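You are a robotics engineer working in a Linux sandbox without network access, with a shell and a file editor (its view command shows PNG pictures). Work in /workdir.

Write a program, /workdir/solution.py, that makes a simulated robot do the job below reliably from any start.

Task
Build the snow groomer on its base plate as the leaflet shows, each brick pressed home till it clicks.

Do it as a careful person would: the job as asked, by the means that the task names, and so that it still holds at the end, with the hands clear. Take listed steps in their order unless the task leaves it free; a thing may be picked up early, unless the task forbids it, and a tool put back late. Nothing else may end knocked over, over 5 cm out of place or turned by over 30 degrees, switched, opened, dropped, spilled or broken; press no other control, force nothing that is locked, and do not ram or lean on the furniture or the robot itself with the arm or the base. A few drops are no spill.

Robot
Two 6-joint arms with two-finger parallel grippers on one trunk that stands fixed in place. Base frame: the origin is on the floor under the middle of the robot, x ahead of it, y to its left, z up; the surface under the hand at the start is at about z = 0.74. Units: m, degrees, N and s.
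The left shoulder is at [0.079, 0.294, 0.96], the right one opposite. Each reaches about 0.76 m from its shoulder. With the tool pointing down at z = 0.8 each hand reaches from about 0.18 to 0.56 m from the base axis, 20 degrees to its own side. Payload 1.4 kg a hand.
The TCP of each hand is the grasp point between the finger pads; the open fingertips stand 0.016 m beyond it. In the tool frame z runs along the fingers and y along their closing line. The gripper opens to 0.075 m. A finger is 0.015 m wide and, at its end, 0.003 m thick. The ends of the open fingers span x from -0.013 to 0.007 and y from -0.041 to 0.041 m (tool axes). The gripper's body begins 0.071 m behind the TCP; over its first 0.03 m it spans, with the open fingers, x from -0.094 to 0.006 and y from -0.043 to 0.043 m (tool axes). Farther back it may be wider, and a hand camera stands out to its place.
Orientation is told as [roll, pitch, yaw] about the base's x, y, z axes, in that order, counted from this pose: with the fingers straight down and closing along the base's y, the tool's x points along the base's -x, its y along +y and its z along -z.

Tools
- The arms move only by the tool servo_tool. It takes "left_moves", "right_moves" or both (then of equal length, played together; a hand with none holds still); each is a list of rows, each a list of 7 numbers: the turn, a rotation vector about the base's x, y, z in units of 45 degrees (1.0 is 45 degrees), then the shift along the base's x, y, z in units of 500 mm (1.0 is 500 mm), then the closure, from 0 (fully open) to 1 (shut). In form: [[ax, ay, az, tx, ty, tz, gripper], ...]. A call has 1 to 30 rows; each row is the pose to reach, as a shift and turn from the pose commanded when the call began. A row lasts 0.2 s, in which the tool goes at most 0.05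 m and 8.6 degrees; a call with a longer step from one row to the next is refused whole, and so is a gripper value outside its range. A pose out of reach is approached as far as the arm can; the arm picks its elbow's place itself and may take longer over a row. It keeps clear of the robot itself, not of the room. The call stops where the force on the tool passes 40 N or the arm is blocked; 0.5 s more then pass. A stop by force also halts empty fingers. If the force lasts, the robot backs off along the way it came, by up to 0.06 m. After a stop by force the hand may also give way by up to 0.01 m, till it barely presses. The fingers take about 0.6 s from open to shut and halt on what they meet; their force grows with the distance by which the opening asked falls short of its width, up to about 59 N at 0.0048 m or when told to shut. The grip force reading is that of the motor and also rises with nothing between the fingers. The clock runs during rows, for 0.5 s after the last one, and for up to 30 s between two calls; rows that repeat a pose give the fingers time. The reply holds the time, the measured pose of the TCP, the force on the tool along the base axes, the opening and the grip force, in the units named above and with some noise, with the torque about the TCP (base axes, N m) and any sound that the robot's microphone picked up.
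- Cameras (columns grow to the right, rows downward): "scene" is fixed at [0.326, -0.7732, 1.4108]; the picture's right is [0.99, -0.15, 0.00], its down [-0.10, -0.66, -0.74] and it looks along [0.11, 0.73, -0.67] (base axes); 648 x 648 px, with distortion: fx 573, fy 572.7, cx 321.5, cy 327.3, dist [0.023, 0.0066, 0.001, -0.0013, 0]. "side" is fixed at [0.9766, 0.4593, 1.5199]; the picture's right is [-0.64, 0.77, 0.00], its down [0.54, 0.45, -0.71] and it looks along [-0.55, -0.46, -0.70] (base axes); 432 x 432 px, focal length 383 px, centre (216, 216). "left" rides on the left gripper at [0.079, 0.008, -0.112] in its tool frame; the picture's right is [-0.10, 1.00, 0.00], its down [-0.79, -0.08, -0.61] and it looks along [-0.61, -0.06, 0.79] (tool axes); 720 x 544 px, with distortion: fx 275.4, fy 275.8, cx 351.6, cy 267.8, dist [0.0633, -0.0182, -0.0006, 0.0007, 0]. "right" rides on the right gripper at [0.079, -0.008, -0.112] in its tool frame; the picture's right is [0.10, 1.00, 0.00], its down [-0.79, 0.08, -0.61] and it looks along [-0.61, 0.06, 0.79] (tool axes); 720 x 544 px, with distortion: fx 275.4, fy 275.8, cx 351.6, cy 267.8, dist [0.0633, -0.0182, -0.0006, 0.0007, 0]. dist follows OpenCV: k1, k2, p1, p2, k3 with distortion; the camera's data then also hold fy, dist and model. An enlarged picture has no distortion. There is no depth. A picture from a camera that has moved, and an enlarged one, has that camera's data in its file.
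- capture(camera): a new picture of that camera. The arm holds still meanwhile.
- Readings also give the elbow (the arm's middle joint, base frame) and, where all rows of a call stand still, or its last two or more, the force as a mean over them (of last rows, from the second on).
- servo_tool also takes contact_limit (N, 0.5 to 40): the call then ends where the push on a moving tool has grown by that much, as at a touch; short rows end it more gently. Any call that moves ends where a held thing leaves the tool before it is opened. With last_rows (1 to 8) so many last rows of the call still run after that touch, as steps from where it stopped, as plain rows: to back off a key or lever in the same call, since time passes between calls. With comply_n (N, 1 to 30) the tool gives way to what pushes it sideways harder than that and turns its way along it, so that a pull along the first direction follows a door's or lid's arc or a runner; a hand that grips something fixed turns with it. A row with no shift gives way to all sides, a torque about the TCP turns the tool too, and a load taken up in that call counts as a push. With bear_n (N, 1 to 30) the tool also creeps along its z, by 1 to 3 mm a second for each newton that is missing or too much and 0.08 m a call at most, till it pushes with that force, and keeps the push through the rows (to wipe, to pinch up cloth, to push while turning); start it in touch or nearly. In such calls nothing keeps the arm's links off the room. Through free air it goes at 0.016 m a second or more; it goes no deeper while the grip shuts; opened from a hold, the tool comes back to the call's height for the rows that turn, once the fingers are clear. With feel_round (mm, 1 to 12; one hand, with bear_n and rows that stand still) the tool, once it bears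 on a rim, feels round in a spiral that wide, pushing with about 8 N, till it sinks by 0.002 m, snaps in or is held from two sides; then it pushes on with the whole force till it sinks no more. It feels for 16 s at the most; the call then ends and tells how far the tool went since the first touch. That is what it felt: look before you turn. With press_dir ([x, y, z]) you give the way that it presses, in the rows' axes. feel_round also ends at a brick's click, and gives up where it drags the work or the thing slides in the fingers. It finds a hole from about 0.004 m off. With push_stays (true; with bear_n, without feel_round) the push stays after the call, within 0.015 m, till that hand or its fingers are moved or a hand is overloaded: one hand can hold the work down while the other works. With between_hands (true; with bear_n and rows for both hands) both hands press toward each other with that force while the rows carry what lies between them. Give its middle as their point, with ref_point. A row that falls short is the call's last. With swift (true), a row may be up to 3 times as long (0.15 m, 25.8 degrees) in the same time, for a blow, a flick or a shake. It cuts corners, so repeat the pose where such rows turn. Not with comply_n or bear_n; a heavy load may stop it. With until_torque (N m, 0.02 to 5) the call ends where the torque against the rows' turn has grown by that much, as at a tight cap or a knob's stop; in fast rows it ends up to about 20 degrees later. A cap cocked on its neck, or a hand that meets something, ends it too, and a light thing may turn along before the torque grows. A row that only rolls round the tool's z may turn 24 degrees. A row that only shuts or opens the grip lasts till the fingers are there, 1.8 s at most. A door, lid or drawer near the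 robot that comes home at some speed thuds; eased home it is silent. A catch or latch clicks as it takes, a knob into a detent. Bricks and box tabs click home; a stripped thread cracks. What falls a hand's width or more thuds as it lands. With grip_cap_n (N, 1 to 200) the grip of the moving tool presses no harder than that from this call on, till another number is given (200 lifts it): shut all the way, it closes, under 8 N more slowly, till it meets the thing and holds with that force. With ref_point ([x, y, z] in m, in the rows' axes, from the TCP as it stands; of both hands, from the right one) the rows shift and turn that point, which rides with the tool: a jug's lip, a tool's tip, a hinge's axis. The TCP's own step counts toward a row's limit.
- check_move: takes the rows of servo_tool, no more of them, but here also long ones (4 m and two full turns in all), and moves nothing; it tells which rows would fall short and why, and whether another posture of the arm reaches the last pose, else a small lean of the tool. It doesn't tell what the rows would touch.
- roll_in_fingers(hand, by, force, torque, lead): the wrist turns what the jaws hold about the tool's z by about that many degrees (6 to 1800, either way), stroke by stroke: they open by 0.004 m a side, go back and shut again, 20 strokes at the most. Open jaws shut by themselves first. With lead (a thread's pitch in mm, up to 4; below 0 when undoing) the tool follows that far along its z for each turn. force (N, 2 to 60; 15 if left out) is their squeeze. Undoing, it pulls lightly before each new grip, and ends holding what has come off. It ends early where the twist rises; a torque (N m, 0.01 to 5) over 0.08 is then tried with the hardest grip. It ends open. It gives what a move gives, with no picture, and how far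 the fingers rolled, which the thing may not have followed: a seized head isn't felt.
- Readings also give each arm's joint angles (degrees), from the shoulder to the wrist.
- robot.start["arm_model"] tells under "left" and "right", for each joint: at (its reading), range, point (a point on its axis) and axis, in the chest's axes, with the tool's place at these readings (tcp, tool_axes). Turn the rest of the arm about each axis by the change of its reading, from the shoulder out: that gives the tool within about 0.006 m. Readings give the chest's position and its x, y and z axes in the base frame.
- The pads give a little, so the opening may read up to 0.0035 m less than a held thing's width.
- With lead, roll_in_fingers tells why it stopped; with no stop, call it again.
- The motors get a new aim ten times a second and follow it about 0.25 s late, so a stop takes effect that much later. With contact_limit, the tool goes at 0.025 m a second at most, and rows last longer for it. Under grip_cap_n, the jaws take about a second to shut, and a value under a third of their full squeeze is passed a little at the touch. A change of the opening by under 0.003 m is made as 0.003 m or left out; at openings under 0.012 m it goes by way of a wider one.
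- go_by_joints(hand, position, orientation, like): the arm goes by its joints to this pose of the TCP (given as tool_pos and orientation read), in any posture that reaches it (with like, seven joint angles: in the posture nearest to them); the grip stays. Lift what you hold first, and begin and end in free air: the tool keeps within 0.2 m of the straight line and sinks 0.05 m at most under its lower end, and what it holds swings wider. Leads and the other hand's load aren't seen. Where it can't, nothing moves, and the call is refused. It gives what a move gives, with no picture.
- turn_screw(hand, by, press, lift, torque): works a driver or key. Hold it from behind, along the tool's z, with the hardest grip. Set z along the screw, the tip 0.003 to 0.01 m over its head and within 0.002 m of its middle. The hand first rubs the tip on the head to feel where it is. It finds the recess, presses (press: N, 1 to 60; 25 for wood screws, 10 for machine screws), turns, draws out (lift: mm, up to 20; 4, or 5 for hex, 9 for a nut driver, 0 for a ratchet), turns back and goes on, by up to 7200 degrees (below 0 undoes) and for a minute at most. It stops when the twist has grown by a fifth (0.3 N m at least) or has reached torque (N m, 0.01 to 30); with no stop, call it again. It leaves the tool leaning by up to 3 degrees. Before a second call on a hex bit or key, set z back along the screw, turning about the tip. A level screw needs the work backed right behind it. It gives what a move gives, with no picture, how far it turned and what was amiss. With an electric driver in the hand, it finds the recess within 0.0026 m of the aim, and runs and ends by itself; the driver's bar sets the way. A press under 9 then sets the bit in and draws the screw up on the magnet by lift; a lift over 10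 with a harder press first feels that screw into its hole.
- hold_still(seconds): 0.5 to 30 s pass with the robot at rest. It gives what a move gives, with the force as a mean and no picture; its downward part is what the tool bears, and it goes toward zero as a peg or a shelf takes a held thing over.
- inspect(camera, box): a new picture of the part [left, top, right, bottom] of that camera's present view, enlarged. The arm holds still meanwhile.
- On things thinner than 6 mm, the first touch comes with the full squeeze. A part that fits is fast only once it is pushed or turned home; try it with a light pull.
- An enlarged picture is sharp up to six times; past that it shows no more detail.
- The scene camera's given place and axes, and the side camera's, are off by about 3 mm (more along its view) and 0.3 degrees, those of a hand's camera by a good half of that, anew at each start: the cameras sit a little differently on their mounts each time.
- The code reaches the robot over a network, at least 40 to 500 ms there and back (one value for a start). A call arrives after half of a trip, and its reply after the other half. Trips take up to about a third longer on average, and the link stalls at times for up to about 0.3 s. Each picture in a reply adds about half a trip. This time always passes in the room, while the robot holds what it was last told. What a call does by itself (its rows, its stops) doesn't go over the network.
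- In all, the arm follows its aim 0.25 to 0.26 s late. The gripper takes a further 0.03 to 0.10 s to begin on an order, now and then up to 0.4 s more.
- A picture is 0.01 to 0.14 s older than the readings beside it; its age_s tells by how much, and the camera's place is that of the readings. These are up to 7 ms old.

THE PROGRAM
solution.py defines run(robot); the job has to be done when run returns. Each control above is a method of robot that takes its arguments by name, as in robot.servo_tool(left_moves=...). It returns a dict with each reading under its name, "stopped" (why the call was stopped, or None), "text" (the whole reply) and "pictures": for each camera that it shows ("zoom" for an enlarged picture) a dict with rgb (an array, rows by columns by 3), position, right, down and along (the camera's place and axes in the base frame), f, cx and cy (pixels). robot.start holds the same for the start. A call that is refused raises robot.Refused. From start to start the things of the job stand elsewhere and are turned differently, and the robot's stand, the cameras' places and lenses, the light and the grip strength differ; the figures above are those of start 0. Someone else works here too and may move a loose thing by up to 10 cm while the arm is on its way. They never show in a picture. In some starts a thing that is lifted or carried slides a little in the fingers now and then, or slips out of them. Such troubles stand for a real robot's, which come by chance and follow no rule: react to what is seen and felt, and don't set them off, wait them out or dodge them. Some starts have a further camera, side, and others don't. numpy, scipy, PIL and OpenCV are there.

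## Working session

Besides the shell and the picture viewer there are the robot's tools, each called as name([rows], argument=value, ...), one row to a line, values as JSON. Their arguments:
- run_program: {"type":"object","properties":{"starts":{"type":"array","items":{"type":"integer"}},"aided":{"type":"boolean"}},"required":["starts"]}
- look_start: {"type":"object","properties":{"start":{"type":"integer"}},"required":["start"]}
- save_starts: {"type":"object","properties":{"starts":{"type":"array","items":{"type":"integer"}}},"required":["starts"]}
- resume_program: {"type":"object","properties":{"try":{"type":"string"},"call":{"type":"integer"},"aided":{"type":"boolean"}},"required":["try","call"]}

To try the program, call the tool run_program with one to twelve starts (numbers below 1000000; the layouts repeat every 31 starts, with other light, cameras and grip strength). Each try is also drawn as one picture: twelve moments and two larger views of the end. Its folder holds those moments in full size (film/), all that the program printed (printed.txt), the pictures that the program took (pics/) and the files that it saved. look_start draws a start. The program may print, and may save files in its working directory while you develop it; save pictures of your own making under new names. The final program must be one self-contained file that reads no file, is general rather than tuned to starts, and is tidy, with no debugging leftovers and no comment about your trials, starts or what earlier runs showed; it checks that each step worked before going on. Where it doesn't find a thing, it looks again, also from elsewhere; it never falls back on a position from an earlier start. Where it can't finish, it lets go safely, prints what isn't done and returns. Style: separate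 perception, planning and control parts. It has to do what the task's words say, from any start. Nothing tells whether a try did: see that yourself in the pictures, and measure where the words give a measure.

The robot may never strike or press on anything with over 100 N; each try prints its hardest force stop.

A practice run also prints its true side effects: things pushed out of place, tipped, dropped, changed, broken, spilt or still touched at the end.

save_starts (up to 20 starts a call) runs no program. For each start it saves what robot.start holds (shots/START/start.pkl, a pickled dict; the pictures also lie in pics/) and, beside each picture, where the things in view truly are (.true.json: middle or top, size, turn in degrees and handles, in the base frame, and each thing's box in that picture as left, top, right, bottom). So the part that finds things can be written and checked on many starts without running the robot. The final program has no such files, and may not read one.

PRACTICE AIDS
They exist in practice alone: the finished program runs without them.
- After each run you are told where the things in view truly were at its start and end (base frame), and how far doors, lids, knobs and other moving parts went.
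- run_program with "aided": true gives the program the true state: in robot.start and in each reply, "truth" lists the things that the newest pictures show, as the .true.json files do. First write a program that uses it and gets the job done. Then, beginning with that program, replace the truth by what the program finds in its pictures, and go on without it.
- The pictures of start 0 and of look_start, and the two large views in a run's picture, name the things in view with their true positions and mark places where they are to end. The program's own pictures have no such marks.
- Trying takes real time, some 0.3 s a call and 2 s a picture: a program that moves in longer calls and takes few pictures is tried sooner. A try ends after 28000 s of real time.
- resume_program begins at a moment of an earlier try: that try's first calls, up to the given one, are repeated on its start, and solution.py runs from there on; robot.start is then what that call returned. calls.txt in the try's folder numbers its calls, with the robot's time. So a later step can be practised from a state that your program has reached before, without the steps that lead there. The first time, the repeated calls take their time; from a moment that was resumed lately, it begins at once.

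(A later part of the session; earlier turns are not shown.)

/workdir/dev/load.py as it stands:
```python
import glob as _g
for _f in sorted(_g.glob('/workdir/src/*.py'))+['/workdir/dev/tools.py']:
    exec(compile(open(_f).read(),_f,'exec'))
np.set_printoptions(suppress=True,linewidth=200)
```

```bash
cd /workdir; cat src/i_work.py
```

```text
# ======================================================================================
# Control: taking, setting down and pressing home
# ======================================================================================

FIRM, HARD, HARDEST = (18, 30), (36,), (46,)    # steps of a push, N; the robot's own limit cuts the last one short


def step_against(miss):
    """The step that makes up for a miss across the arm. A small one wouldn't get through the play of the joints."""
    return -np.sign(miss) * max(0.85 * abs(miss), 0.0006) * (abs(miss) > 0.00035)


@dataclass
class Load:
    brick: Brick
    grasp: Grasp
    seeming: np.ndarray     # the brick's pose in the tool's frame as pictures show it
    score: float = 1.0
    seen: bool = True
    amends: np.ndarray = 0.0    # the shift from there to where a touch has shown it to be

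    @property
    def held(self):
        return shifted(self.seeming, self.amends)


class Hand(Arm):
    """An arm with its skills. Each looks before it acts, checks the outcome and raises Mishap if that is wrong."""

    def __init__(self, link, name, world):
        super().__init__(link, name)
        self.world, self.load, self.parked = world, None, False

    def hold(self, load):
        self.load, self.world.in_hand = load, load and load.brick

    def mounted(self, view):
        view = super().mounted(view)
        if self.load:
            view.hand_mask |= covered(view, [(self.load.brick.shape, view.tool @ self.load.held)], 0.003)
        return view

    # ---- getting about

    def checked(self, reply):
        if self.load and ("left the tool" in reply["text"] or self.opening < self.load.grasp.width - 0.006):
            brick = self.load.brick
            brick.pose = self.pose @ self.load.held
            self.world.dropped.append(brick)
            self.hold(None)
            raise Mishap(f"the {brick.shape} slipped out of the {self}")
        return reply

    def go(self, goal, over=0.012):
        """Goes up, across and down to the goal, clear of all known things."""
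        points = hand_points(0.03, OPEN)
        if self.load:
            shape = self.load.brick.shape
            points = np.r_[points, apply(self.load.held, np.r_[footing(shape), shape.outline])]
        self.parked = False
        poses = route(self.model, self.pose, goal, points, self.world, over)
        if self.checked(self.move(*poses, row_shift=0.026 if self.load else self.ROW_SHIFT))["stopped"]:
            raise Mishap(f"the {self} was stopped on its way")

    def park(self):
        if not self.parked:
            self.go(stance(self.model, 25 * np.sign(self.model.base[1]), 0.24, 0.26, 15), 0.04)
            self.parked = True

    def rise(self, height):
        """Goes straight up. What is left of a push takes up part of the way, so it goes on till it is there."""
        goal = within_reach(self.model, raised(self.pose, height))
        for _ in range(5):
            self.checked(self.move(goal, row_shift=0.015))
            if (goal - self.pose)[2, 3] < 0.003:
                break

    def ease(self, point):
        """Takes a push through that point off, down to a light touch."""
        for _ in range(3):
            self.checked(self.lean(self.pushing(3, point)))
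            if self.force[2] < 7:
                break

    def lower(self, goal, short):
        """Goes down to the goal gently; tells whether something held it up by more than `short`."""
        for limit in (10, 18):
            if not self.checked(self.move(goal, row_shift=0.005, contact_limit=limit))["stopped"] or self.force[2] > 6:
                break
        return (self.pose - goal)[2, 3] > short

    # ---- taking

    def aim(self, pose, grasp, locate):
        """Hovers over a thing till a look confirms where it is; returns its pose as this hand sees it."""
        over = 0.016 if grasp.touch else 0.028
        self.set_opening(grasp.opening)
        self.go(raised(pose @ grasp.approach, over + 0.008))
        for span in (0.016, 0.005, 0.004):
            pose = locate(pose, span)
            if reach_margin(self.model, pose @ grasp.approach) < 0.5:
                raise Misjudged(f"the {self} doesn't reach far enough")
            hover = raised(pose @ grasp.approach, over)
            if span < 0.01 and np.linalg.norm((hover - self.pose)[:2, 3]) < 0.003:
                break
            self.move(hover)
        return pose

    def straddle(self, pose, grasp, locate):
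        """Sets the fingertips down on the face beside two rows of studs; returns the thing's pose then.

        They push only once the studs are between them, since a push on its rim would tip a brick over."""
        rest, over = pose, STUD_HEIGHT + 0.003
        self.move(raised(pose @ grasp.approach, over), row_shift=0.005)
        for _ in range(14):
            pose = locate(slid(rest, pose), 0.004)
            target = slid(rest, pose) @ grasp.approach
            miss, height = (self.pose - target)[:3, 3], (self.pose - pose @ grasp.approach)[2, 3]
            down = (target - self.aimed)[2, 3]
            if height < 0.0031 and abs(miss @ target[:3, 1]) < 0.0025 and np.linalg.norm(miss[:2]) < 0.0035:
                if grasp.width > PITCH:
                    self.grip(grasp.width + 0.001)
                self.steer(raised(self.aimed, down - 0.0025), row_shift=0.002)
                return slid(rest, pose)
            if height < STUD_HEIGHT + 0.0006:
                self.steer(raised(self.aimed, down + over + 0.001), row_shift=0.004)
            elif abs(miss @ target[:3, 1]) > 0.0011 or np.linalg.norm(miss[:2]) > 0.0022:
                self.move(shifted(raised(target, over), miss * [0.1, 0.1, 0]), row_shift=0.004)
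            else:
                self.move(raised(self.pose, 0.0008 - miss[2]), row_shift=0.003)
        self.rise(0.03)
        raise Mishap(f"the {self} doesn't get its fingertips down beside the studs")

    def take(self, pose, grasp, locate):
        """Shuts the fingers on a thing that `locate` finds near this pose; returns its pose in the tool's frame."""
        pose = self.aim(pose, grasp, locate)
        if grasp.touch:
            pose = self.straddle(pose, grasp, locate)
        elif self.lower(pose @ grasp.approach, 0.0045):
            self.rise(0.03)
            raise Mishap(f"the {self} touched something on its way down")
        self.grip(0)
        width = self.opening
        if not -0.0042 < width - grasp.width < 0.002:
            self.grip(grasp.opening)
            self.rise(0.035)
            raise Mishap(f"the {self} shut at {width * 1000:.0f} mm instead of {grasp.width * 1000:.0f} mm")
        held = inv(self.pose) @ pose @ grasp.approach @ inv(grasp.pose)
        held[1, 3] = inv(grasp.pose)[1, 3]
        return held

    def locate_brick(self, brick, pose, span):
        """Looks for a loose brick within `span` of this pose; returns its pose as this hand sees it."""
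        world, shape = self.world, brick.shape
        around = box_points((-1, -1, 0), (1, 1, 0), 3) * (span + 0.004)
        view = self.look((apply(pose, shape.outline)[:, None] + around).reshape(-1, 3), 150)
        pose, score = fit_near(view, shape, pose, span, world.things(brick))
        find = None
        if score < SURE and not brick.astray:
            find = better_fit(view, shape, brick.pose, score, [seat.shape for seat in world.to_build()], world.things(brick))
        if find and find.shape is shape:
            world.place(brick, find.pose)
            raise Misjudged(f"the {shape} lies otherwise than it seemed")
        if find or score < 0.45:
            world.loose.remove(brick)
            world.dropped += [brick] * bool(brick.astray)
            raise Mishap(f"the {shape} isn't where it was")
        world.place(brick, pose)
        return pose

    def pick(self, brick, grasp):
        held = self.take(brick.pose, grasp, functools.partial(self.locate_brick, brick))
        self.world.loose.remove(brick)
        self.hold(Load(brick, grasp, held))
        self.rise(0.03)
        self.measure_load()

    def measure_load(self):
        """Measures how the brick sits in the fingers. Only a close view tells its distance well."""
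        load = self.load
        view = self.look(apply(self.pose @ load.held, load.brick.shape.outline * 1.3))
        seeming, score = fit_held(view, load.brick.shape, load.seeming, load.score)
        load.seen = score > 0.35
        if load.seen:
            load.seeming, load.score = seeming, score

    def look_at_load(self, more):
        """A view of the brick in the fingers and of further points; it is measured anew if it has slid."""
        load = self.load
        view = self.look(np.r_[apply(self.pose @ load.held, load.brick.shape.outline * 1.3), more], 150)
        if not (load.seen and sits_as_before(view, load.brick.shape, load.seeming)):
            self.measure_load()
        return view

    def rake(self, brick, grasp, goal):
        """Draws a brick over the mat with a light push of the fingertips on a stud; it is then to be looked for."""
        shift = (goal - brick.pose)[:3, 3]
        pose = self.aim(brick.pose, grasp, functools.partial(self.locate_brick, brick))
        self.world.loose.remove(brick)
        self.world.dropped.append(replace(brick, pose=goal))
        self.lower(pose @ grasp.pose, 0)
        self.bear(3, 7)
        self.steer(shifted(self.aimed, shift), row_shift=0.004, bear_n=3, press_dir=(-UP).tolist())
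        self.rise(0.035)

    # ---- setting down

    def let_go(self, opening, meanwhile=()):
        """Opens, while the command goes through those given, and rises."""
        self.hold(None)
        self.set_opening(opening)
        if self.play(meanwhile or [self.command])["stopped"]:
            self.grip(opening)
        if self.opening < opening - 0.002:
            self.grip(self.opening)         # fingers that strain against studs would lift the plate
        self.rise(0.042)

    def let_go_pushing(self, opening, point):
        """Opens as a firm push fades. With no push on a brick, the least strain in the arm would prise it off."""
        for _ in range(2):
            if self.force[2] > 19:
                self.press(12, point)
        free = raised(self.read, 0.00012 * max(self.force[2], 0))
        self.let_go(opening, self.rows_through([free] * 3, self.ROW_SHIFT))

    def put_down(self):
        load = self.load
        self.checked(self.bear(4, 7))
        falls = load.brick.toppled      # and has to be looked for once it has come to rest
        self.world.place(load.brick, self.pose @ load.held)
        (self.world.dropped if falls else self.world.loose).append(load.brick)
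        self.let_go(load.grasp.opening)

    def put(self, goal):
        self.go(raised(goal, 0.03) @ inv(self.load.held))
        self.measure_load()
        if self.lower(goal @ inv(self.load.held), 0.01):
            self.rise(0.03)
            raise Mishap(f"something is in the way of the {self.load.brick.shape}")
        self.put_down()

    # ---- the plate

    def locate_plate(self, guesses, span, view=None, others=()):
        world = self.world
        view = view or self.look(apply(guesses[0], BASE_PLATE.corners * 1.2), 300)
        pose, score = fit_model(view, world.model(), guesses, [*others, *world.bricks()], span)
        world.plate_lost = score < (0.5 if span > 0.004 else 0.35)
        if world.plate_lost:
            raise Mishap("the base plate isn't where it was")
        world.plate = world.level(pose)
        return pose

    def track_plate(self, pose, span):
        return self.locate_plate([pose], 0.6 * span)

    def drag(self, grasp, goal):
        """Slides the plate over the mat by two rows of its studs."""
        world = self.world
        held = self.take(world.plate, grasp, self.track_plate)
        slack = raised(inv(world.plate) @ self.pose @ held, -0.001)
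        reply = self.steer(*(plate_path(world.plate, goal, 9)[1:] @ slack @ inv(held)), row_shift=0.012)
        world.plate = world.level(self.pose @ held)
        self.ease(self.pose[:3, 3])
        self.let_go(grasp.opening)
        self.locate_plate([world.plate], 0.008)
        if reply["stopped"]:
            raise Mishap("the base plate didn't slide all the way")

    # ---- the model

    @property
    def unclicked(self):
        return len(self.world.built) - self.link.bricks_home

    def tamp(self, poke):
        """Presses on the model's studs with the fingertips, harder and harder, till no click is missing."""
        target = self.aim(self.world.plate, poke, self.track_plate) @ poke.pose
        self.move(raised(target, -0.004), row_shift=0.005)
        spot = fingertip(self.pose)
        for force in FIRM + HARD + HARDEST:
            if self.unclicked > 0 and gap(self.pose, target)[0] < 0.008 + 0.0003 * self.force[2]:
                self.press(force, spot)
        self.ease(spot)
        self.rise(0.04)

    def check_seat(self, seat):
        """Looks at the model. A brick that hasn't clicked and plainly isn't in its seat counts as loose again."""
        world = self.world
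        self.grip(OPEN)
        view = self.look(apply(world.plate, BASE_PLATE.corners * 1.2), 300)
        plate = self.locate_plate([world.plate], 0.009, view)
        others = [(shape, plate @ pose) for shape, pose in world.model(seat)] + world.bricks()
        pose = elsewhere(view, seat.shape, plate @ seat.pose, others)
        if pose is not None:
            world.built.remove(seat)
            world.dropped.append(Brick(seat.shape, pose))
            raise Mishap(f"the {seat.shape} isn't in its seat")


class Insertion:
    """Brings the brick in a hand over its place, lines it up by sight and presses it onto the studs."""

    HOVER = STUD_HEIGHT + 0.003
    NEAR, WIDE = 0.003, 0.009       # how far from where it is thought to be the plate is looked for
    TOUCH = 2.0                     # N; under a harder push the brick drags the plate instead of sliding on it
    PAST = 0.0009                   # how far past its place a stroke takes the brick
    AIMS = np.array([0, 0, 0, 6, -6, 0, 10, -10, 0]) / 10000      # how far beside its place, rub by rub
    LANDINGS, LOOKS = 2, 8

    def __init__(self, hand, seat, place):
        self.hand, self.world, self.seat, self.place = hand, hand.world, seat, place
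        self.load, self.plate = hand.load, hand.world.plate
        self.rest = self.plate @ place      # the place as it showed while nothing touched the model
        self.touching, self.home_before, self.clicks_before = False, hand.link.bricks_home, hand.link.clicks
        self.side = 1                       # whether the brick is being rubbed out or in

    @property
    def clicked(self):
        return self.hand.link.bricks_home > self.home_before

    @property
    def brick(self):
        return self.hand.pose @ self.load.held

    @property
    def target(self):
        """The place as it is with the plate flat on the mat, though the brick may be rocking or lifting that."""
        return slid(self.rest, self.plate @ self.place)

    def tool_for(self, shift):
        """The tool's pose with the brick shifted so from its place, in the plate's axes."""
        return self.plate @ shifted(self.place, shift) @ inv(self.load.held)

    def measure(self, span=NEAR):
        """Looks at brick and plate in one picture; returns the brick's pose from its place."""
        reach, rim = (0.045, BASE_PLATE.half) if span == self.NEAR else (0.2, BASE_PLATE.half + 0.02)
        around = (self.place[:2, 3] + box_points((-reach, -reach), (reach, reach))).clip(-rim, rim)
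        view = self.hand.look_at_load(apply(self.plate, np.c_[around, [THIN] * len(around)]))
        if not self.load.seen:
            raise Mishap(f"the {self.seat.shape} doesn't show in the {self.hand} as it should")
        brick, guesses = view.tool @ self.load.held, [self.plate]
        if self.touching:       # the arm bends under a push, and the plate may have gone along with the brick
            bent = (inv(self.plate @ self.place) @ brick)[2, 3] - STUD_HEIGHT
            guesses += [raised(self.plate, bent)] * bool(abs(bent) > 0.0015) + [raised(brick, -0.002) @ inv(self.place)]
        self.plate = self.hand.locate_plate(guesses, span, view, [(self.seat.shape, brick)])
        if not self.touching:
            self.rest = self.plate @ self.place
        return inv(self.plate @ self.place) @ brick

    def measure_in_touch(self):
        try:
            return self.measure()
        except Mishap:
            return self.measure(self.WIDE)

    def offset(self, error):
        """How far sideways this pose takes the brick's worst socket from its stud."""
        sockets = self.seat.shape.studs * [1, 1, 0]
        return np.linalg.norm((apply(error, sockets) - sockets)[:, :2], axis=1).max()

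    def seems_caught(self, error):
        """Whether the studs' rims seem to have found the sockets, which lets the brick sink a little."""
        return error[2, 3] < 0.0038 and self.offset(error) < 0.001 or error[2, 3] < 0.0044 and self.offset(error) < 0.00045

    def on_studs(self, error):
        return error[2, 3] < 0.0025 and self.offset(error) < 0.001 or error[2, 3] < 0.0034 and self.offset(error) < 0.0006

    def finger_room(self, opening):
        return spare_room(built_before(self.seat), self.place @ inv(self.load.held), self.load.grasp, opening).min()

    def way_in(self):
        """The shift at which the brick is over its neighbours and clear of their walls."""
        blocks, foot = built_before(self.seat), apply(raised(self.place, self.HOVER), footing(self.seat.shape))
        asides = sorted(box_points((-0.003, -0.003), (0.003, 0.003), 0.0029), key=np.linalg.norm)
        aside = max(asides, key=lambda a: min(blocks.room(foot + np.r_[a, 0]).min().round(4), 0.0028))
        return np.r_[aside, self.HOVER + max(blocks.lift(foot, 0.012), 0)]

    def approach(self):
        hand, shift = self.hand, self.way_in()
        hand.go(self.tool_for(shift + UP * 0.013))
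        self.measure(self.WIDE)
        if self.finger_room(self.load.grasp.release) < -0.0015:
            raise Mishap(f"the {self.seat.shape} sits in the fingers so that they would meet the model")
        for _ in range(3):
            if shift[2] > self.HOVER + 0.004:
                hand.checked(hand.move(self.tool_for(shift + UP * 0.004), row_shift=0.006))
                self.measure()
            if not hand.lower(self.tool_for(np.r_[shift[:2], self.HOVER]), 0.0045):
                return
            hand.rise(0.014)
            self.measure(self.WIDE)
        hand.rise(0.03)
        raise Mishap(f"the {self.seat.shape} touches something on its way in")

    @property
    def axes(self):
        """The ways out from the arm's base, across the arm, and up."""
        out = unit(np.r_[self.brick[:2, 3] - self.hand.model.base, 0])
        return np.array([out, np.cross(UP, out), UP])

    def amiss(self):
        """How far the brick is from its place, along the axes."""
        return self.axes @ (self.brick - self.plate @ self.place)[:3, 3]

    def lead(self):
        """How far the command is ahead of the brick, along the axes."""
        return self.axes @ (self.hand.aimed @ self.load.held - self.brick)[:3, 3]

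    def askew(self):
        """The turn that the brick needs, as far as that is worth stirring the wrist."""
        needed = displacement(self.brick, self.target)[3:]
        tilted = np.linalg.norm(needed[:2]) > np.radians(2.0 if self.touching else 1.0)
        return needed * [0.85 * tilted, 0.85 * tilted, self.offset(upright(0, 0, 0, needed[2])) > 0.0003]

    def nudge(self, shift, by=(0, 0, 0), row_shift=0.004):
        """Shifts the command along the axes and turns it about the brick."""
        hand, held = self.hand, self.load.held
        goal = displaced(hand.aimed @ held, np.r_[shift @ self.axes, by])
        hand.checked(hand.steer(goal @ inv(held), row_shift=row_shift))

    def line_up(self):
        """Lines the brick up just over its studs."""
        for look in range(1, self.LOOKS + 1):
            self.measure()
            if self.hand.model.margin(self.tool_for(0)) < 0:
                raise Misjudged(f"the {self.hand} doesn't reach the place of the {self.seat.shape}")
            (out, across, height), by = self.amiss(), self.askew()
            if look == self.LOOKS or abs(across) < 0.0006 and abs(out) < 0.002 and not by.any():
                return
            self.nudge([-0.6 * out, step_against(across), 0.5 * (self.HOVER - height)], by)

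    def touch_down(self):
        out, _, height = self.amiss()
        self.touching = True
        self.nudge([-0.5 * out, 0, STUD_HEIGHT - height - 0.0018], row_shift=0.0015)

    def gauge(self):
        """Sight tells the distance of the smallest brick poorly, so it is stood on its stud, a little to one side."""
        hand, load, place = self.hand, self.load, self.place
        blocks, tool = built_before(self.seat), place @ inv(load.held)
        foot = apply(raised(place, STUD_HEIGHT), footing(self.seat.shape))
        points = np.r_[foot, apply(raised(tool, STUD_HEIGHT), hand_points(load.grasp.width, load.grasp.width))]
        asides = [0.003 * way for way in outward(np.arange(12) * np.pi / 6) if abs(way @ tool[:3, 1]) > 0.6]
        self.place = shifted(place, max(asides, key=lambda aside: blocks.room(points + aside + 0.003 * UP).min()))
        self.line_up()
        self.touching, free = True, max(hand.force[2], 0)
        for _ in range(8):
            self.nudge([0, 0, -0.0015], row_shift=0.0015)
            if hand.force[2] > free + 4:
                break
        high = self.measure()[2, 3] - STUD_HEIGHT
        sight = unit((load.held - hand.model.true_mount)[:3, 3])
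        if abs(high) < 0.004:
            load.amends = load.amends - sight * high / (hand.pose[:3, :3] @ sight)[2]
        self.place, self.touching = place, False
        hand.rise(0.005)

    def rub(self, aim):
        """Rubs the brick in and out over its place with a light touch, `aim` beside it; ends early if it sinks."""
        aside, by = step_against(self.amiss()[1] - aim), self.askew()
        for _ in range(3):
            out, _, height = self.amiss()
            if self.side * out > self.PAST or self.side * self.lead()[0] > 0.006:
                self.side = -self.side
            lacking = self.TOUCH - self.hand.force[2]
            down = 0.0004 * lacking + max(height - STUD_HEIGHT - 0.0003, 0) * (lacking > 0)
            stroke = self.side * (self.PAST + 0.0012) - out
            self.nudge(np.clip([stroke, aside, -down], [-0.004, -0.003, -0.0015], [0.004, 0.003, 0.001]), by, 0.0012)
            aside, by = 0, (0, 0, 0)
            if self.amiss()[2] < min(height - 0.0004, 0.0037):
                return

    def push(self, forces):
        for force in forces:
            if not self.clicked:
                self.hand.checked(self.hand.press(force, self.brick[:3, 3]))

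    def rock(self):
        """Pushes on each side of the brick in turn, which takes down an edge that still stands up."""
        reach = np.r_[np.minimum(0.65 * self.seat.shape.half, PITCH), 0]
        for side in ([0, 0, 0], [1, 0, 0], [-1, 0, 0], [0, 1, 0], [0, -1, 0]):
            if self.hand.link.clicks == self.clicks_before:
                self.hand.checked(self.hand.shift_push(HARD[0] - 2, apply(self.brick, side * reach)))

    def press_in(self):
        """Presses the brick down where it is; tells whether it went onto its studs."""
        if abs(self.lead()[0]) > 0.0015:
            self.nudge([-0.8 * self.lead()[0], 0, 0])
        self.push(FIRM)
        if self.clicked or self.on_studs(self.measure_in_touch()):
            self.push(HARD)
            self.rock()
            if self.hand.link.clicks > self.clicks_before or self.measure_in_touch()[2, 3] < 0.0036:
                return True
        self.hand.ease(self.brick[:3, 3])
        self.measure_in_touch()
        return False

    def seek(self):
        """Sets the brick down and rubs till it catches, then presses it in; tells whether that worked."""
        self.touch_down()
        near = 0        # for how many looks running the brick has stayed near its place
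        for aim in (None, *self.AIMS):
            if aim is not None:
                self.rub(aim)
            error = self.measure_in_touch()
            near = near + 1 if aim is not None and self.offset(error) < 0.001 else 0
            if self.seems_caught(error) or near > 1:
                if self.press_in():
                    return True
                near = 0
        return False

    def comes_off(self):
        """Lifts the brick a little; tells whether it came off the model. If not, it has lifted that too."""
        self.hand.rise(0.007)
        self.measure(self.WIDE)
        error = self.measure()
        self.touching = error[2, 3] < 0.0038 and self.offset(error) < 0.002
        return not self.touching

    def press_back(self, forces):
        """Presses down a brick that may be holding the model up."""
        self.nudge(self.axes @ (raised(self.target, 0.002) - self.brick)[:3, 3] - self.lead(), row_shift=0.003)
        self.push(forces)

    def engage(self):
        """Gets the brick's sockets onto the studs and pushes it down; tells whether that worked."""
        for _ in range(self.LANDINGS):
            if len(self.seat.shape.studs) == 1:
                self.gauge()
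            self.line_up()
            if self.seek():
                return True
            if not self.comes_off():
                self.press_back(FIRM + HARD)
                return True
        return False

    def run(self):
        hand, grasp = self.hand, self.load.grasp
        self.approach()
        try:
            engaged, sure = self.engage(), True
        except Mishap:
            if not (hand.load and self.touching):
                raise
            engaged, sure = True, False     # it may hold on the studs, and lifting it would lift the plate
            self.press_back(FIRM)
        if not engaged:
            hand.rise(0.04)
            raise Mishap(f"the {self.seat.shape} doesn't go onto its studs")
        self.world.plate = self.world.level(self.brick @ inv(self.place))
        self.world.built.append(self.seat)
        hand.hold(None)
        hand.let_go_pushing(grasp.opening if self.finger_room(grasp.opening) > 0 else grasp.release, self.brick[:3, 3])
        if sure or self.clicked:
            hand.locate_plate([self.world.plate], 0.009)
        else:
            hand.check_seat(self.seat)
```

```bash
cd /workdir; cat src/j_job.py; cat dev/show.sh
```

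```text
# ======================================================================================
# The job
# ======================================================================================

class Job:
    PATIENCE = 16       # mishaps before it gives up

    def __init__(self, robot):
        link = Link(robot)
        self.world = World()
        self.hands = [Hand(link, name, self.world) for name in ("right", "left")]
        self.fixed = [Camera(link, name) for name in ("scene", "side") if name in robot.start["pictures"]]
        self.planner = Planner([hand.model for hand in self.hands], self.world)
        self.active = self.hands[0]
        self.given_up = 0       # clicks that are missing in spite of pressing
        self.pops_seen = 0      # pops that have been seen to
        self.steps = collections.Counter()      # by the number of bricks that were built when they were taken

    def use(self, hand):
        """Gives the table to one hand, or to none."""
        for other in self.hands:
            if other is not hand:
                other.park()
        self.active = hand or self.active
        return hand

    def calibrate(self):
        """Each hand looks at the plate from several postures, which tells where it truly is for given readings."""
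        world, sightings = self.world, []

        def sight(hand, pose, wides):
            hand.go(pose, 0.06)
            wides.append(hand.look())
            found = find_plate(hand, wides[-1], world)
            if found:
                plate, view = found
                sightings.append(Sighting(hand.model, view.q, view.read, inv(view.pose) @ plate))
                world.plate = calibrate(sightings)
                world.table = world.plate[2, 3]
            return found

        views = [camera.lens for camera in self.fixed]
        for hand in self.hands:
            self.use(hand)
            wides, inward = [], -np.sign(hand.model.base[1])
            if not any(sight(hand, stance(hand.model, inward * azimuth, radius, 0.3, 25), wides)
                       for azimuth, radius in ((0, 0.22), (20, 0.3), (35, 0.36), (-15, 0.36))):
                raise Mishap(f"the {hand} finds no base plate")
            for pose in calibration_poses(hand.model, world.plate, 5):
                sight(hand, pose, wides)
            hand.model.tips = find_fingertips(wides, hand.model.mount, hand.opening)
            world.plate = calibrate(sightings)
            hand.model.leeway = np.array([0.03, 0.03, 0.01, 0.02, 0.02, 0.2])
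            self.look_round(hand, stance(hand.model, 0, 0.22, 0.32, 22), own_side=True)
            views += map(hand.placed, wides)
        if scatter(sightings, world.plate) > 0.005:
            raise Mishap("the sightings of the base plate don't agree")
        return views

    def compare_shades(self, views):
        """Glare and shadows mislead in any one view, so black, grey and white are told apart over many."""
        for view in views:
            for brick, shade in shades_in(view, self.world.lookalikes(), self.world.table).items():
                brick.shades.append(shade)
        self.world.name_by_shade()

    def look_round(self, camera, pose=None, own_side=False):
        """Brings the world up to date with what one camera sees."""
        world = self.world
        self.use(None if pose is None else camera)
        if pose is not None:
            camera.go(pose, 0.04)
        wide = camera.look()
        colours = Colours(wide, world.table)
        world.mat.add(wide, colours, world.table)
        if world.plate_lost:
            found = find_plate(camera, wide, world)
            if not found:
                return
            world.plate, world.plate_lost, self.planner.site = world.level(found[0]), False, None
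        world.loose[:] = [brick for brick in world.loose if not is_gone(wide, colours, brick.shape, brick.pose)]
        finds = find_bricks(camera, wide, colours, world, lambda spot: not own_side or spot[1] * camera.model.base[1] > -0.005)
        world.add(finds)

    def take_stock(self):
        """Looks from one place after another till the plate and all bricks that are still needed are found."""
        hands = sorted(self.hands, key=lambda hand: hand is not self.active)
        places = [(hand, stance(hand.model, 0, 0.22, 0.32, 22)) for hand in hands] + [(camera, None) for camera in self.fixed]
        places += [(hand, stance(hand.model, -np.sign(hand.model.base[1]) * azimuth, radius, height, tilt))
                   for radius, height, tilt in ((0.38, 0.24, 35), (0.24, 0.18, 5), (0.48, 0.16, 40))
                   for hand in hands for azimuth in (25, -5, -30)]
        for camera, pose in places:
            self.look_round(camera, pose)
            if not self.world.plate_lost and not self.world.missing():
                return

    def by_nearness(self, point):
        return sorted(self.hands, key=lambda hand: np.linalg.norm(point[:2] - hand.model.base))

    def face(self, hand, point):
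        """Takes a hand to where it has a close view of that point."""
        x, y = point[:2] - hand.model.base
        radius = np.hypot(x, y)
        tilt = np.interp(radius, (0.42, 0.6), (0, 40))
        self.use(hand).set_opening(OPEN)
        hand.go(stance(hand.model, np.degrees(np.arctan2(y, x)), np.clip(radius - 0.05 - 0.00175 * tilt, 0.2, 0.58), 0.11, tilt))

    def seek_dropped(self):
        """Looks for a brick that got away near where it last was, if need be from the other side as well."""
        world = self.world
        brick = world.dropped.pop()
        point = brick.pose[:3, 3]
        for hand in self.by_nearness(point):
            if np.linalg.norm(point[:2] - hand.model.base) > 0.8:
                break
            self.face(hand, point)
            for opening, reach in ((OPEN, 0.04), (OPEN, 0.1), (0, 0.06)):      # a finger may be hiding it
                hand.grip(opening)
                view = hand.look(point + box_points((-reach, -reach, -0.04), (reach, reach, 0)), 200)
                for find in find_strays(view, brick.shape, brick.pose, world):
                    world.place(brick, find.pose)
                    world.loose.append(brick)
                    return

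    def hand_for(self, hold):
        return self.use(next(hand for hand in self.hands if hand.model is hold.arm))

    def carry_out(self, step):
        hand, grasp = self.hand_for(step.hold), step.hold.grasp
        if step.brick is None:
            hand.drag(grasp, step.goal)
        elif not grasp.width:
            hand.rake(step.brick, grasp, step.goal)
        elif step.seat:
            hand.pick(step.brick, grasp)
            Insertion(hand, step.seat, step.goal).run()
        else:
            if step.brick.toppled:
                self.planner.shun(step)     # should it fall back, another way is tried
            hand.pick(step.brick, grasp)
            self.put(hand, step.goal)

    def put(self, hand, goal):
        try:
            hand.put(goal)
        except Mishap:
            if hand.load:
                self.planner.bad_spots = np.r_[self.planner.bad_spots, [goal[:3, 3]]]
            raise

    def set_aside(self, hand):
        load = hand.load
        grasp = replace(load.grasp, pose=inv(load.held), approach=inv(load.held))
        load.brick.pose = shifted(load.brick.pose, (hand.pose - load.brick.pose)[:3, 3] * [1, 1, 0])
        step = self.planner.set_aside(load.brick, Hold(0, hand.model, grasp))
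        if not step:
            raise Mishap(f"there is no room for the {load.brick.shape}")
        self.put(self.use(hand), step.goal)

    def press_home(self, allowed):
        """Presses on the newest brick, and on the others if it may be one of them, till only so many clicks are missing."""
        built, link = self.world.built, self.active.link
        any_of_them = link.pops > self.pops_seen or allowed < self.given_up
        for seat in built[::-1] if any_of_them else built[-1:]:
            for hold in self.planner.tamps(seat)[:5 if seat is built[-1] else 2]:
                if self.active.unclicked > allowed:
                    self.hand_for(hold).tamp(hold.grasp)
            if self.active.unclicked > self.given_up and seat is built[-1]:
                self.active.check_seat(seat)
        self.given_up, self.pops_seen = max(self.active.unclicked, 0), link.pops

    def look_closer(self):
        """Makes sure of where the bricks for the next seat are; from afar they may seem out of reach."""
        for brick in [b for b in self.world.loose if b.shape is self.world.to_build()[0].shape]:
            hand = self.by_nearness(brick.pose[:3, 3])[0]
            self.face(hand, brick.pose[:3, 3])
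            hand.locate_brick(brick, brick.pose, 0.02)

    def recover(self, doubt):
        """Frees the hands and makes sure of where things are."""
        world = self.world
        if world.plate_lost:
            self.take_stock()
        for hand in self.hands:
            if hand.load:
                self.set_aside(hand)
        while world.dropped:
            self.seek_dropped()
        if doubt or any(seat.shape in world.missing() for seat in world.to_build()[:1]):
            self.take_stock()

    def plan(self):
        step = self.planner.next_step()
        if step is None:
            self.look_closer()
            step = self.planner.next_step()
        if step is None:
            self.world.loose[:] = [brick for brick in self.world.loose if not brick.astray]
        return step

    def build(self):
        world, doubt, mishaps, dead_ends = self.world, False, 0, 0
        world.disturbed = True
        while self.steps[len(world.built)] < self.PATIENCE + 8:
            self.steps[len(world.built)] += 1
            step = None
            try:
                self.recover(doubt)
                doubt = False
                self.given_up = min(self.given_up, max(self.active.unclicked, 0))
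                allowed = self.given_up if world.to_build() else 0
                if self.active.unclicked > allowed:
                    self.press_home(allowed)
                if not world.to_build():
                    return
                step = self.plan()
                dead_ends = dead_ends + 1 if step is None else 0
                if step is None:
                    raise Mishap("no way on is seen")
                self.carry_out(step)
            except Mishap as mishap:
                print(mishap)
                doubt, mishaps = not isinstance(mishap, Misjudged), mishaps + 1
                if step:
                    self.planner.shun(step)
                if mishaps > self.PATIENCE or dead_ends > 1:
                    return

    def prepare(self):
        for _ in range(3):
            try:
                views = self.calibrate()
                if self.world.missing():
                    self.take_stock()
                self.compare_shades(views)
                return True
            except Mishap as mishap:
                print(mishap)
        return False

    def finish(self):
        """Frees the hands, takes them away and tells what isn't done."""
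        for hand in self.hands:
            try:
                if hand.load:
                    hand.lower(raised(hand.pose, self.world.table - (hand.pose @ hand.load.held)[2, 3]), 0)
                    hand.put_down()
                hand.park()
            except Mishap as mishap:
                print(mishap)
        for seat in self.world.to_build():
            print(f"not done: the {seat.shape} of step {seat.step}")
        if self.active.unclicked > 0:
            print(f"not done: {self.active.unclicked} of the bricks on the plate didn't click")

    def run(self):
        if self.prepare():
            self.build()
        self.finish()


def run(robot):
    Job(robot).run()
#!/bin/bash
# usage: show.sh RUN_START [from [to]]  -- compact trace
f=$(ls -d /workdir/runs/$1*)/trace.txt
awk -F'[][]' -v a=${2:-0} -v b=${3:-99999} '$2+0>=a && $2+0<=b' $f | grep -v "${SKIP:-held 0.[6-9]\|model 0.[6-9]\|near 0.[6-9]}" | sed "s/  */ /g; s/~ {.bear_n[^}]*}/~/; s/it sank and bears again, or is held from two sides/SANK/; s/ T -\?[0-9][^d]*dt/ dt/; s/the \(left\|right\) tool went since the first touch/went/; s/ | off/ off/; s/ sc / s /" | cut -c1-${W:-130}
```

```bash
cd /workdir; cat dev/trace.py; ls runs/037_start168 | head -20; cat dev/logs.py
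```

```text
# ---- dev-only tracing (appended to the solution in practice builds)
import pickle, time, traceback, resource
TRACE = open('trace.txt', 'w') if __name__ != 'offline' else None
LOG = []
def say(*a):
    print('[%d]' % (len(LOG) - 1), *a, file=TRACE, flush=True)
def fmt(T, n=1): return ' '.join('%.*f' % (n, x) for x in np.r_[T[:3, 3] * 1e3, np.degrees(rotvec(T))])
def tilt_name(g): return '%d/%d%s%s' % (round(np.degrees(np.arcsin(np.clip(-g.pose[2, 0], -1, 1)))), round(g.width * 1e3), 't' * g.touch, 'k' * (not np.allclose(g.pose, g.approach)))
def wrap_method(cls, name, before=None, after=None):
    old = getattr(cls, name) if cls else globals()[name]
    def new(*a, **k):
        if before: before(*a, **k)
        r = old(*a, **k)
        if after: after(r, *a, **k)
        return r
    if cls: setattr(cls, name, new)
    else: globals()[name] = new
def _strip(r): return {k: ({c: {x: y for x, y in p.items() if x != 'rgb'} for c, p in v.items()} if k == 'pictures' else v) for k, v in r.items()}
def _logged(r, self, name, **a):
    LOG.append((name, a, _strip(r)))
    if len(LOG) % 100 == 0: pickle.dump(LOG, open('log.pkl', 'wb'))
    extra = [x[:110] for x in r['text'].split('\n') if not x.startswith(('left_', 'right_', 'chest', 'time_s', 'right joints', 'left joints', 'taken', 'stops so far', 'stopped in')) and 'has an f, cx' not in x]
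    if extra or r['stopped']: say('      ~', {k: v for k, v in a.items() if 'moves' not in k and k != 'press_dir'}, (r['stopped'] or '').split('hand): ')[-1].split('; the comm')[0].replace('the force on the tool changed by as much as was asked', 'contact'), *extra)
wrap_method(Link, '__init__', after=lambda r, self, robot: LOG.append(('start', {}, _strip(robot.start))))
wrap_method(Link, 'call', after=_logged)
wrap_method(Job, 'carry_out', before=lambda self, s: say('STEP', 'drag' if s.brick is None else ('BUILD ' if s.seat else 'relay ') + s.brick.shape.name, [h.name for h in self.hands if h.model is s.hold.arm][0], tilt_name(s.hold.grasp), 'cost %.1f' % s.cost, 'from', np.round((s.brick.pose if s.brick else self.world.plate)[:2, 3], 3), 'to', np.round(s.goal[:2, 3], 3), 't=%.0f' % self.hands[0].link.readings['time_s']))
wrap_method(None, 'fit_near', after=lambda r, view, shape, pose, span, others: say('   near %.2f' % r[1], fmt(inv(pose) @ r[0])))
wrap_method(None, 'fit_held', after=lambda r, view, shape, held, sure: say('   held %.2f' % r[1], fmt(inv(held) @ r[0])))
_sc = [0]
wrap_method(None, 'fit_model', after=lambda r, view, parts, poses, others=(), span=.006: (_sc.__setitem__(0, r[1]), (span > .004 or r[1] < .6) and say('   model %.2f' % r[1], fmt(inv(poses[0]) @ r[0]))))
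wrap_method(Insertion, 'measure', after=lambda r, self, span=0: say('   E' + 'w' * (span > .004) + 't' * bool(self.touching), *(self.amiss() * 1e3).round(1), *np.degrees(rotvec(r)).round(1), '| off %.2f' % (1e3 * self.offset(r)), 'sc %.2f %.2f' % (self.load.score, _sc[0]), 'F', *self.hand.force))
wrap_method(Insertion, 'nudge', after=lambda r, self, shift, by=(0,0,0), row_shift=0: self.touching and say('     n', *(np.array(shift) * 1e3).round(1), *(['by', *np.degrees(by).round(1)] if np.any(by) else []), '->', *(self.amiss() * 1e3).round(1), 'lead', *(self.lead() * 1e3).round(1), 'F %.1f' % self.hand.force[2]))
wrap_method(Insertion, 'rub', before=lambda self, aim: say('   rub aim %.1f T%.1f' % (aim * 1e3, self.TOUCH)))
wrap_method(Insertion, 'touch_down', before=lambda self: say('   LAND', *(self.amiss() * 1e3).round(1), 'T%.1f' % self.TOUCH))
wrap_method(Arm, 'shift_push', after=lambda r, self, force, point: say('   press 99', 'F', *self.force, 'T', *self.reading('wrist_torque')))
_rng = np.random.default_rng(int(time.time() * 1e3) % 100000)
wrap_method(Hand, 'let_go_pushing', before=lambda self, opening, point: say('   RELEASE full F', *self.force))
wrap_method(Insertion, 'gauge', before=lambda self: say('   GAUGE'), after=lambda r, self: say('   gauged', *(self.load.amends * 1e3 * np.ones(3)).round(1)))
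wrap_method(Hand, 'ease', after=lambda r, self, point: say('   ease', 'F', *self.force, 'T', *self.reading('wrist_torque')))
wrap_method(Hand, 'straddle', after=lambda r, self, pose, grasp, locate: say('   straddled', *((self.pose - r @ grasp.approach)[:3, 3] * 1e3).round(1), 'F', *self.force))
CASES = []
def _keep(kind, view, **k):
    w = _J[0].world
    CASES.append(dict(kind=kind, i=len(LOG) - 1, pose=view.pose, tool=view.tool, blockers=view.blockers, plate=w.plate, table=w.table, built=[LEAFLET.index(s) for s in w.built], loose=[(b.shape.name, b.pose) for b in w.loose], **k))
_J = []
wrap_method(Job, '__init__', after=lambda r, self, robot: _J.append(self))
wrap_method(Arm, 'press', after=lambda r, self, force, point: say('   press %.0f' % force, 'F', *self.force, 'T', *self.reading('wrist_torque')))
wrap_method(Hand, 'take', after=lambda r, self, pose, grasp, locate: say('   shut %.1f' % (self.opening * 1e3), fmt(inv(grasp.pose) @ inv(r))))
wrap_method(Hand, 'tamp', before=lambda self, poke: say('TAMP', self.name, (poke.pose[:3, 3] * 1e3).round(), tilt_name(poke)), after=lambda r, self, poke: say('   short', self.unclicked))
wrap_method(None, 'elsewhere', after=lambda r, view, shape, pose, others: say('   seat', shape, r is not None and fmt(inv(pose) @ r)))
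wrap_method(None, 'scatter', after=lambda r, *a: say('   scatter %.1f' % (r * 1e3)))
wrap_method(None, 'find_strays', after=lambda r, view, shape, last, world: say('STRAY', shape, [('%.2f' % x.score, fmt(inv(last) @ x.pose), world.bears(shape, x.pose)) for x in r[:4]]))
wrap_method(Job, 'finish', after=lambda r, self: say('FINISH built', len(self.world.built), 'home', self.active.link.bricks_home, 't=%.0f' % self.active.link.readings['time_s'], 'plate', fmt(self.world.plate)))
wrap_method(Insertion, 'run', after=lambda r, self: say('   DONE short', len(self.world.built) - self.hand.link.bricks_home, 'q', np.degrees(self.hand.q).round()))
wrap_method(World, 'add', after=lambda r, self, finds: say('   found', ', '.join('%s %.2f/%.1f' % (f.shape.name.replace(' brick', ''), f.score, f.shade) for f in finds), '| missing', len(self.missing())))
wrap_method(Job, 'calibrate', after=lambda r, self: [say('CAL', h.name, np.degrees(h.model.values[:9]).round(1).tolist(), (h.model.values[9:] * 1e3).round(1).tolist(), 'tips', h.model.tips is not None, 'table %.4f' % self.world.table) for h in self.hands])
wrap_method(Job, 'compare_shades', after=lambda r, self, views: [say('SHADE', b.shape.colour, b.pose[:2, 3].round(2), '%.2f' % np.median(b.shades), *np.sort(b.shades).round(1)) for b in self.world.lookalikes()])
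wrap_method(Planner, 'right', after=lambda r, self, brick, keep_out: say('RIGHT', brick.shape, 'tilt %.0f' % np.degrees(tilt_of(brick.pose)), r and 'to %.0f, blockers %d' % (np.degrees(tilt_of(r.goal)), len(r.hold.blockers))))
wrap_method(Mishap, '__init__', before=lambda self, *a: say('MISHAP', *a))
wrap_method(None, 'fit_held', after=lambda r, view, shape, held, sure: _keep('held', view, shape=shape.name, held=held, sure=sure, fit=r[0], score=r[1]))
wrap_method(None, 'elsewhere', after=lambda r, view, shape, pose, others: _keep('seat', view, shape=shape.name, at=pose, others=[(s.name, p) for s, p in others], fit=r, mask=np.packbits(view.hand_mask)))
wrap_method(None, 'find_strays', after=lambda r, view, shape, last, world: _keep('stray', view, shape=shape.name, at=last, mask=np.packbits(view.hand_mask)))
class _Abort(BaseException): pass
def _watch(r, self, name, **a):
    if len(LOG) > 1900: raise _Abort
wrap_method(Link, 'call', after=_watch)
_run = run
def run(robot):
    t = time.process_time()
    try:
        _run(robot)
    except _Abort:
        say('ABORTED')
    except Exception:
        say(traceback.format_exc()); raise
    finally:
        say('END cpu %.0f' % (time.process_time() - t), 'MB', resource.getrusage(0).ru_maxrss // 1000)
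        pickle.dump(LOG, open('log.pkl', 'wb'))
        pickle.dump(CASES, open('cases.pkl', 'wb'))
wrap_method(None, 'better_fit', after=lambda r, view, shape, pose, score, shapes, others: say('   BETTER', shape, '%.2f' % score, r and (r.shape, '%.2f' % r.score, fmt(inv(pose) @ r.pose))))
calls.txt
cases.pkl
film
film.png
log.pkl
pics
printed.txt
solution.py
trace.txt
# offline helpers (exec after load.py)
import os,json,glob
def load_log(run): 
    run=glob.glob('/workdir/runs/%s*'%run)[0] if not os.path.isdir(run) else run
    L=pickle.load(open(run+'/log.pkl','rb'));load_log.run=run
    return L
def with_pics(L,i):
    r=dict(L[i][2]);r['pictures']={c:dict(p,rgb=cv2.imread(pic_path(L,i,c))[:,:,::-1].copy()) for c,p in r.get('pictures',{}).items()}
    return r
def pic_path(L,i,c='zoom'):
    if i==0: return '%s/pics/000_%s.png'%(load_log.run,c)
    files=sorted((f for f in glob.glob(load_log.run+'/pics/*.png') if '/000_' not in f),key=lambda f:int(os.path.basename(f).split('_')[0]))
    return files[sum(bool(x[2].get('pictures')) for x in L[1:i])]
def read_pose(r,n): return frame(r[n+'_tool_pos'],Rotation.from_euler('xyz',r[n+'_orientation'],degrees=True).as_matrix()@TOOL_DOWN)
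class Replay:
    class Refused(Exception): pass
    class End(BaseException): pass
    def __init__(s,run,stop=None):
        s.L=load_log(run);s.i=0;s.start=with_pics(s.L,0);s.stop=stop or len(s.L)-1
    def __getattr__(s,name):
        def f(**k):
            if s.i>=s.stop: raise s.End()
            s.i+=1
            assert s.L[s.i][0]==name,(s.i,s.L[s.i][0],name)
            return with_pics(s.L,s.i)
        return f
```

```bash
cd /workdir; grep -n "BUILD black" runs/037_start168/trace.txt runs/037_start171/trace.txt; dev/show.sh 037_start168 330 440 | head -90
```

```text
runs/037_start168/trace.txt:106:[219] STEP BUILD black 2x2 slope right 0/32 cost 0.2 from [ 0.4   -0.297] to [ 0.032 -0.032] t=382
runs/037_start168/trace.txt:135:[252] STEP BUILD black 2x2 slope right 0/32 cost 0.2 from [ 0.469 -0.23 ] to [0.032 0.032] t=428
runs/037_start168/trace.txt:158:[280] STEP BUILD black 2x4 brick left 20/32 cost 3.4 from [0.554 0.229] to [-0.016 -0.032] t=467
runs/037_start168/trace.txt:189:[326] STEP BUILD black 2x4 brick right 0/32 cost 0.4 from [ 0.552 -0.431] to [-0.016  0.032] t=548
runs/037_start171/trace.txt:102:[186] STEP BUILD black 2x2 slope right 0/32 cost 0.2 from [ 0.548 -0.391] to [ 0.032 -0.032] t=323
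runs/037_start171/trace.txt:159:[252] STEP BUILD black 2x2 slope right 0/32 cost 0.7 from [ 0.576 -0.391] to [0.032 0.032] t=408
runs/037_start171/trace.txt:176:[275] STEP BUILD black 2x4 brick right 0/32 cost 0.2 from [ 0.387 -0.275] to [-0.016 -0.032] t=440
runs/037_start171/trace.txt:255:[377] STEP BUILD black 2x4 brick right 20/32 cost 2.6 from [0.441 0.085] to [-0.016  0.032] t=591
[332] shut 30.6 1.6 0.0 -0.2 0.1 0.1 0.2
[339] Ew -2.2 -3.9 36.6 0.3 -0.5 -1.1 off 4.54 s 0.80 0.76 F 1.8 1.5 -0.2
[341] E -0.1 -3.6 30.4 -0.0 0.2 0.1 off 3.57 s 0.80 0.73 F 0.9 0.3 0.3
[343] E -0.2 -3.3 5.5 0.2 0.3 0.1 off 3.31 s 0.80 0.70 F -1.7 -1.2 0.4
[345] E 0.7 -1.7 5.8 0.1 0.4 0.4 off 1.94 s 0.80 0.71 F -1.2 -0.8 0.8
[347] E -0.0 0.2 5.5 0.1 0.3 0.6 off 0.46 s 0.80 0.72 F 1.7 0.5 -0.1
[347] LAND -0.0 0.2 5.5 T2.0
[348] n 0.0 0.0 -3.1 -> 0.6 0.2 3.6 lead -1.1 -0.0 1.3 F 0.4
[349] Et 0.4 0.4 3.9 0.1 0.4 0.6 off 0.80 s 0.80 0.71 F 0.3 -0.3 0.4
[349] rub aim 0.0 T2.0
[350] n 1.7 -0.6 -0.6 -> 0.9 -0.1 3.7 lead 0.4 -0.4 1.1 F -0.4
[351] n 1.2 0.0 -1.0 -> 1.2 0.1 3.0 lead 1.3 -0.6 0.8 F 2.9
[352] Et 0.1 0.2 3.2 0.4 -0.1 0.1 off 0.23 s 0.80 0.71 F -2.8 -2.3 2.9
[353] n -1.3 0.0 0.0 -> 0.4 -0.3 3.2 lead -0.0 -0.2 0.6 F 3.8
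[354] press 18 F -1.3 -1.5 16.7 T 0.05 -0.06 0.01
[355] press 30 F -1.2 -0.4 28.5 T 0.24 0.07 0.0
[356] Et 0.1 0.2 -0.2 0.4 0.5 -0.0 off 0.18 s 0.80 0.71 F -1.2 -0.4 28.5
[357] press 36 F 3.6 0.1 30.5 T -0.08 0.5 -0.04
[358] press 99 F -0.2 -1.4 33.8 T 0.22 -0.32 0.08
[359] press 99 F -2.0 -1.8 36.9 T 0.14 0.01 0.01
[360] press 99 F 3.2 -0.3 30.8 T -0.26 0.43 -0.11
[361] press 99 F 2.4 -1.2 34.8 T -0.19 0.09 0.04
[362] press 99 F 0.4 -2.2 33.1 T 0.32 -0.35 0.0
[364] Et -0.0 0.2 -0.3 -0.1 0.3 0.0 off 0.19 s 0.68 0.72 F 0.4 -2.2 33.1
[364] RELEASE full F 0.4 -2.2 33.1
[365] press 12 F 1.1 -1.3 17.0 T 0.28 -0.3 0.02
[368] DONE short 1 q [ 36. 42. 88. 53. 89. -70.]
[368] TAMP right [-23. 32. 47.] -10/14t
[375] press 18 F 1.3 -2.5 22.5 T -0.19 -0.11 -0.02
[376] press 30 F -0.2 -2.5 28.0 T -0.1 -0.14 -0.02
[377] press 36 F 0.4 -0.6 30.3 T -0.04 -0.11 0.0
[378] ~ {} the force on the tool passed its limit at 48 N (the readings are from after the stop)
[378] press 46 F -0.9 -0.7 10.3 T 0.0 -0.08 -0.02
[379] ease F -2.9 -2.1 2.9 T 0.05 -0.05 -0.03
[380] short 1
[380] TAMP right [-16. 41. 47.] -10/14t
[386] press 18 F 1.7 -0.2 19.5 T -0.01 -0.2 -0.04
[387] press 30 F -0.1 1.3 31.8 T 0.06 -0.32 0.02
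[388] press 36 F -0.4 -0.1 32.2 T 0.13 -0.29 0.0
[389] ~ {} the force on the tool passed its limit at 42 N (the readings are from after the stop)
[389] press 46 F -0.6 -0.2 7.5 T 0.07 0.03 0.0
[390] ease F 3.6 0.9 1.3 T 0.03 0.0 0.01
[392] short 1
[392] TAMP right [-16. 24. 47.] 10/14t
[398] press 18 F -1.1 -0.9 18.6 T 0.09 0.01 0.05
[399] press 30 F -1.1 -0.7 28.9 T 0.12 0.02 0.0
[400] press 36 F -2.4 -0.4 30.7 T 0.17 -0.02 0.06
[401] ~ {} the force on the tool passed its limit at 47 N (the readings are from after the stop)
[401] press 46 F -1.6 -0.1 14.4 T -0.01 -0.01 0.03
[402] ease F -2.2 -1.1 4.4 T 0.03 0.0 0.01
[403] short 1
[403] TAMP right [-41. 32. 47.] -10/14t
[409] press 18 F 1.0 1.9 20.9 T 0.16 0.05 -0.03
[410] press 30 F -2.2 0.7 27.4 T 0.16 -0.05 0.04
[411] press 36 F -0.8 0.7 30.5 T 0.12 0.0 0.03
[412] ~ {} the force on the tool passed its limit at 46 N (the readings are from after the stop)
[412] press 46 F -0.4 -1.3 3.1 T -0.01 0.0 0.03
[413] ease F 1.7 1.3 6.9 T 0.03 -0.06 0.01
[415] short 1
[415] TAMP right [ 9. 32. 47.] -10/14t
[422] press 18 F 0.3 -1.5 15.1 T -0.14 0.05 -0.04
[423] press 30 F 0.8 -1.1 27.6 T -0.1 0.0 -0.01
[424] press 36 F -0.5 -0.1 32.7 T -0.05 -0.03 -0.04
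[425] ~ {} the force on the tool passed its limit at 46 N (the readings are from after the stop)
[425] press 46 F -1.5 -0.7 9.3 T 0.01 -0.06 -0.03
[426] ease F 0.8 0.0 4.4 T -0.04 -0.02 0.0
[428] short 1
[430] seat black 2x4 brick False
[430] STEP BUILD yellow 1x2 brick right 0/32 cost 0.0 from [0.369 0.084] to [ 0.024 -0.032] t=726
[436] shut 30.8 -2.6 0.1 1.1 0.1 -0.1 -0.2
```

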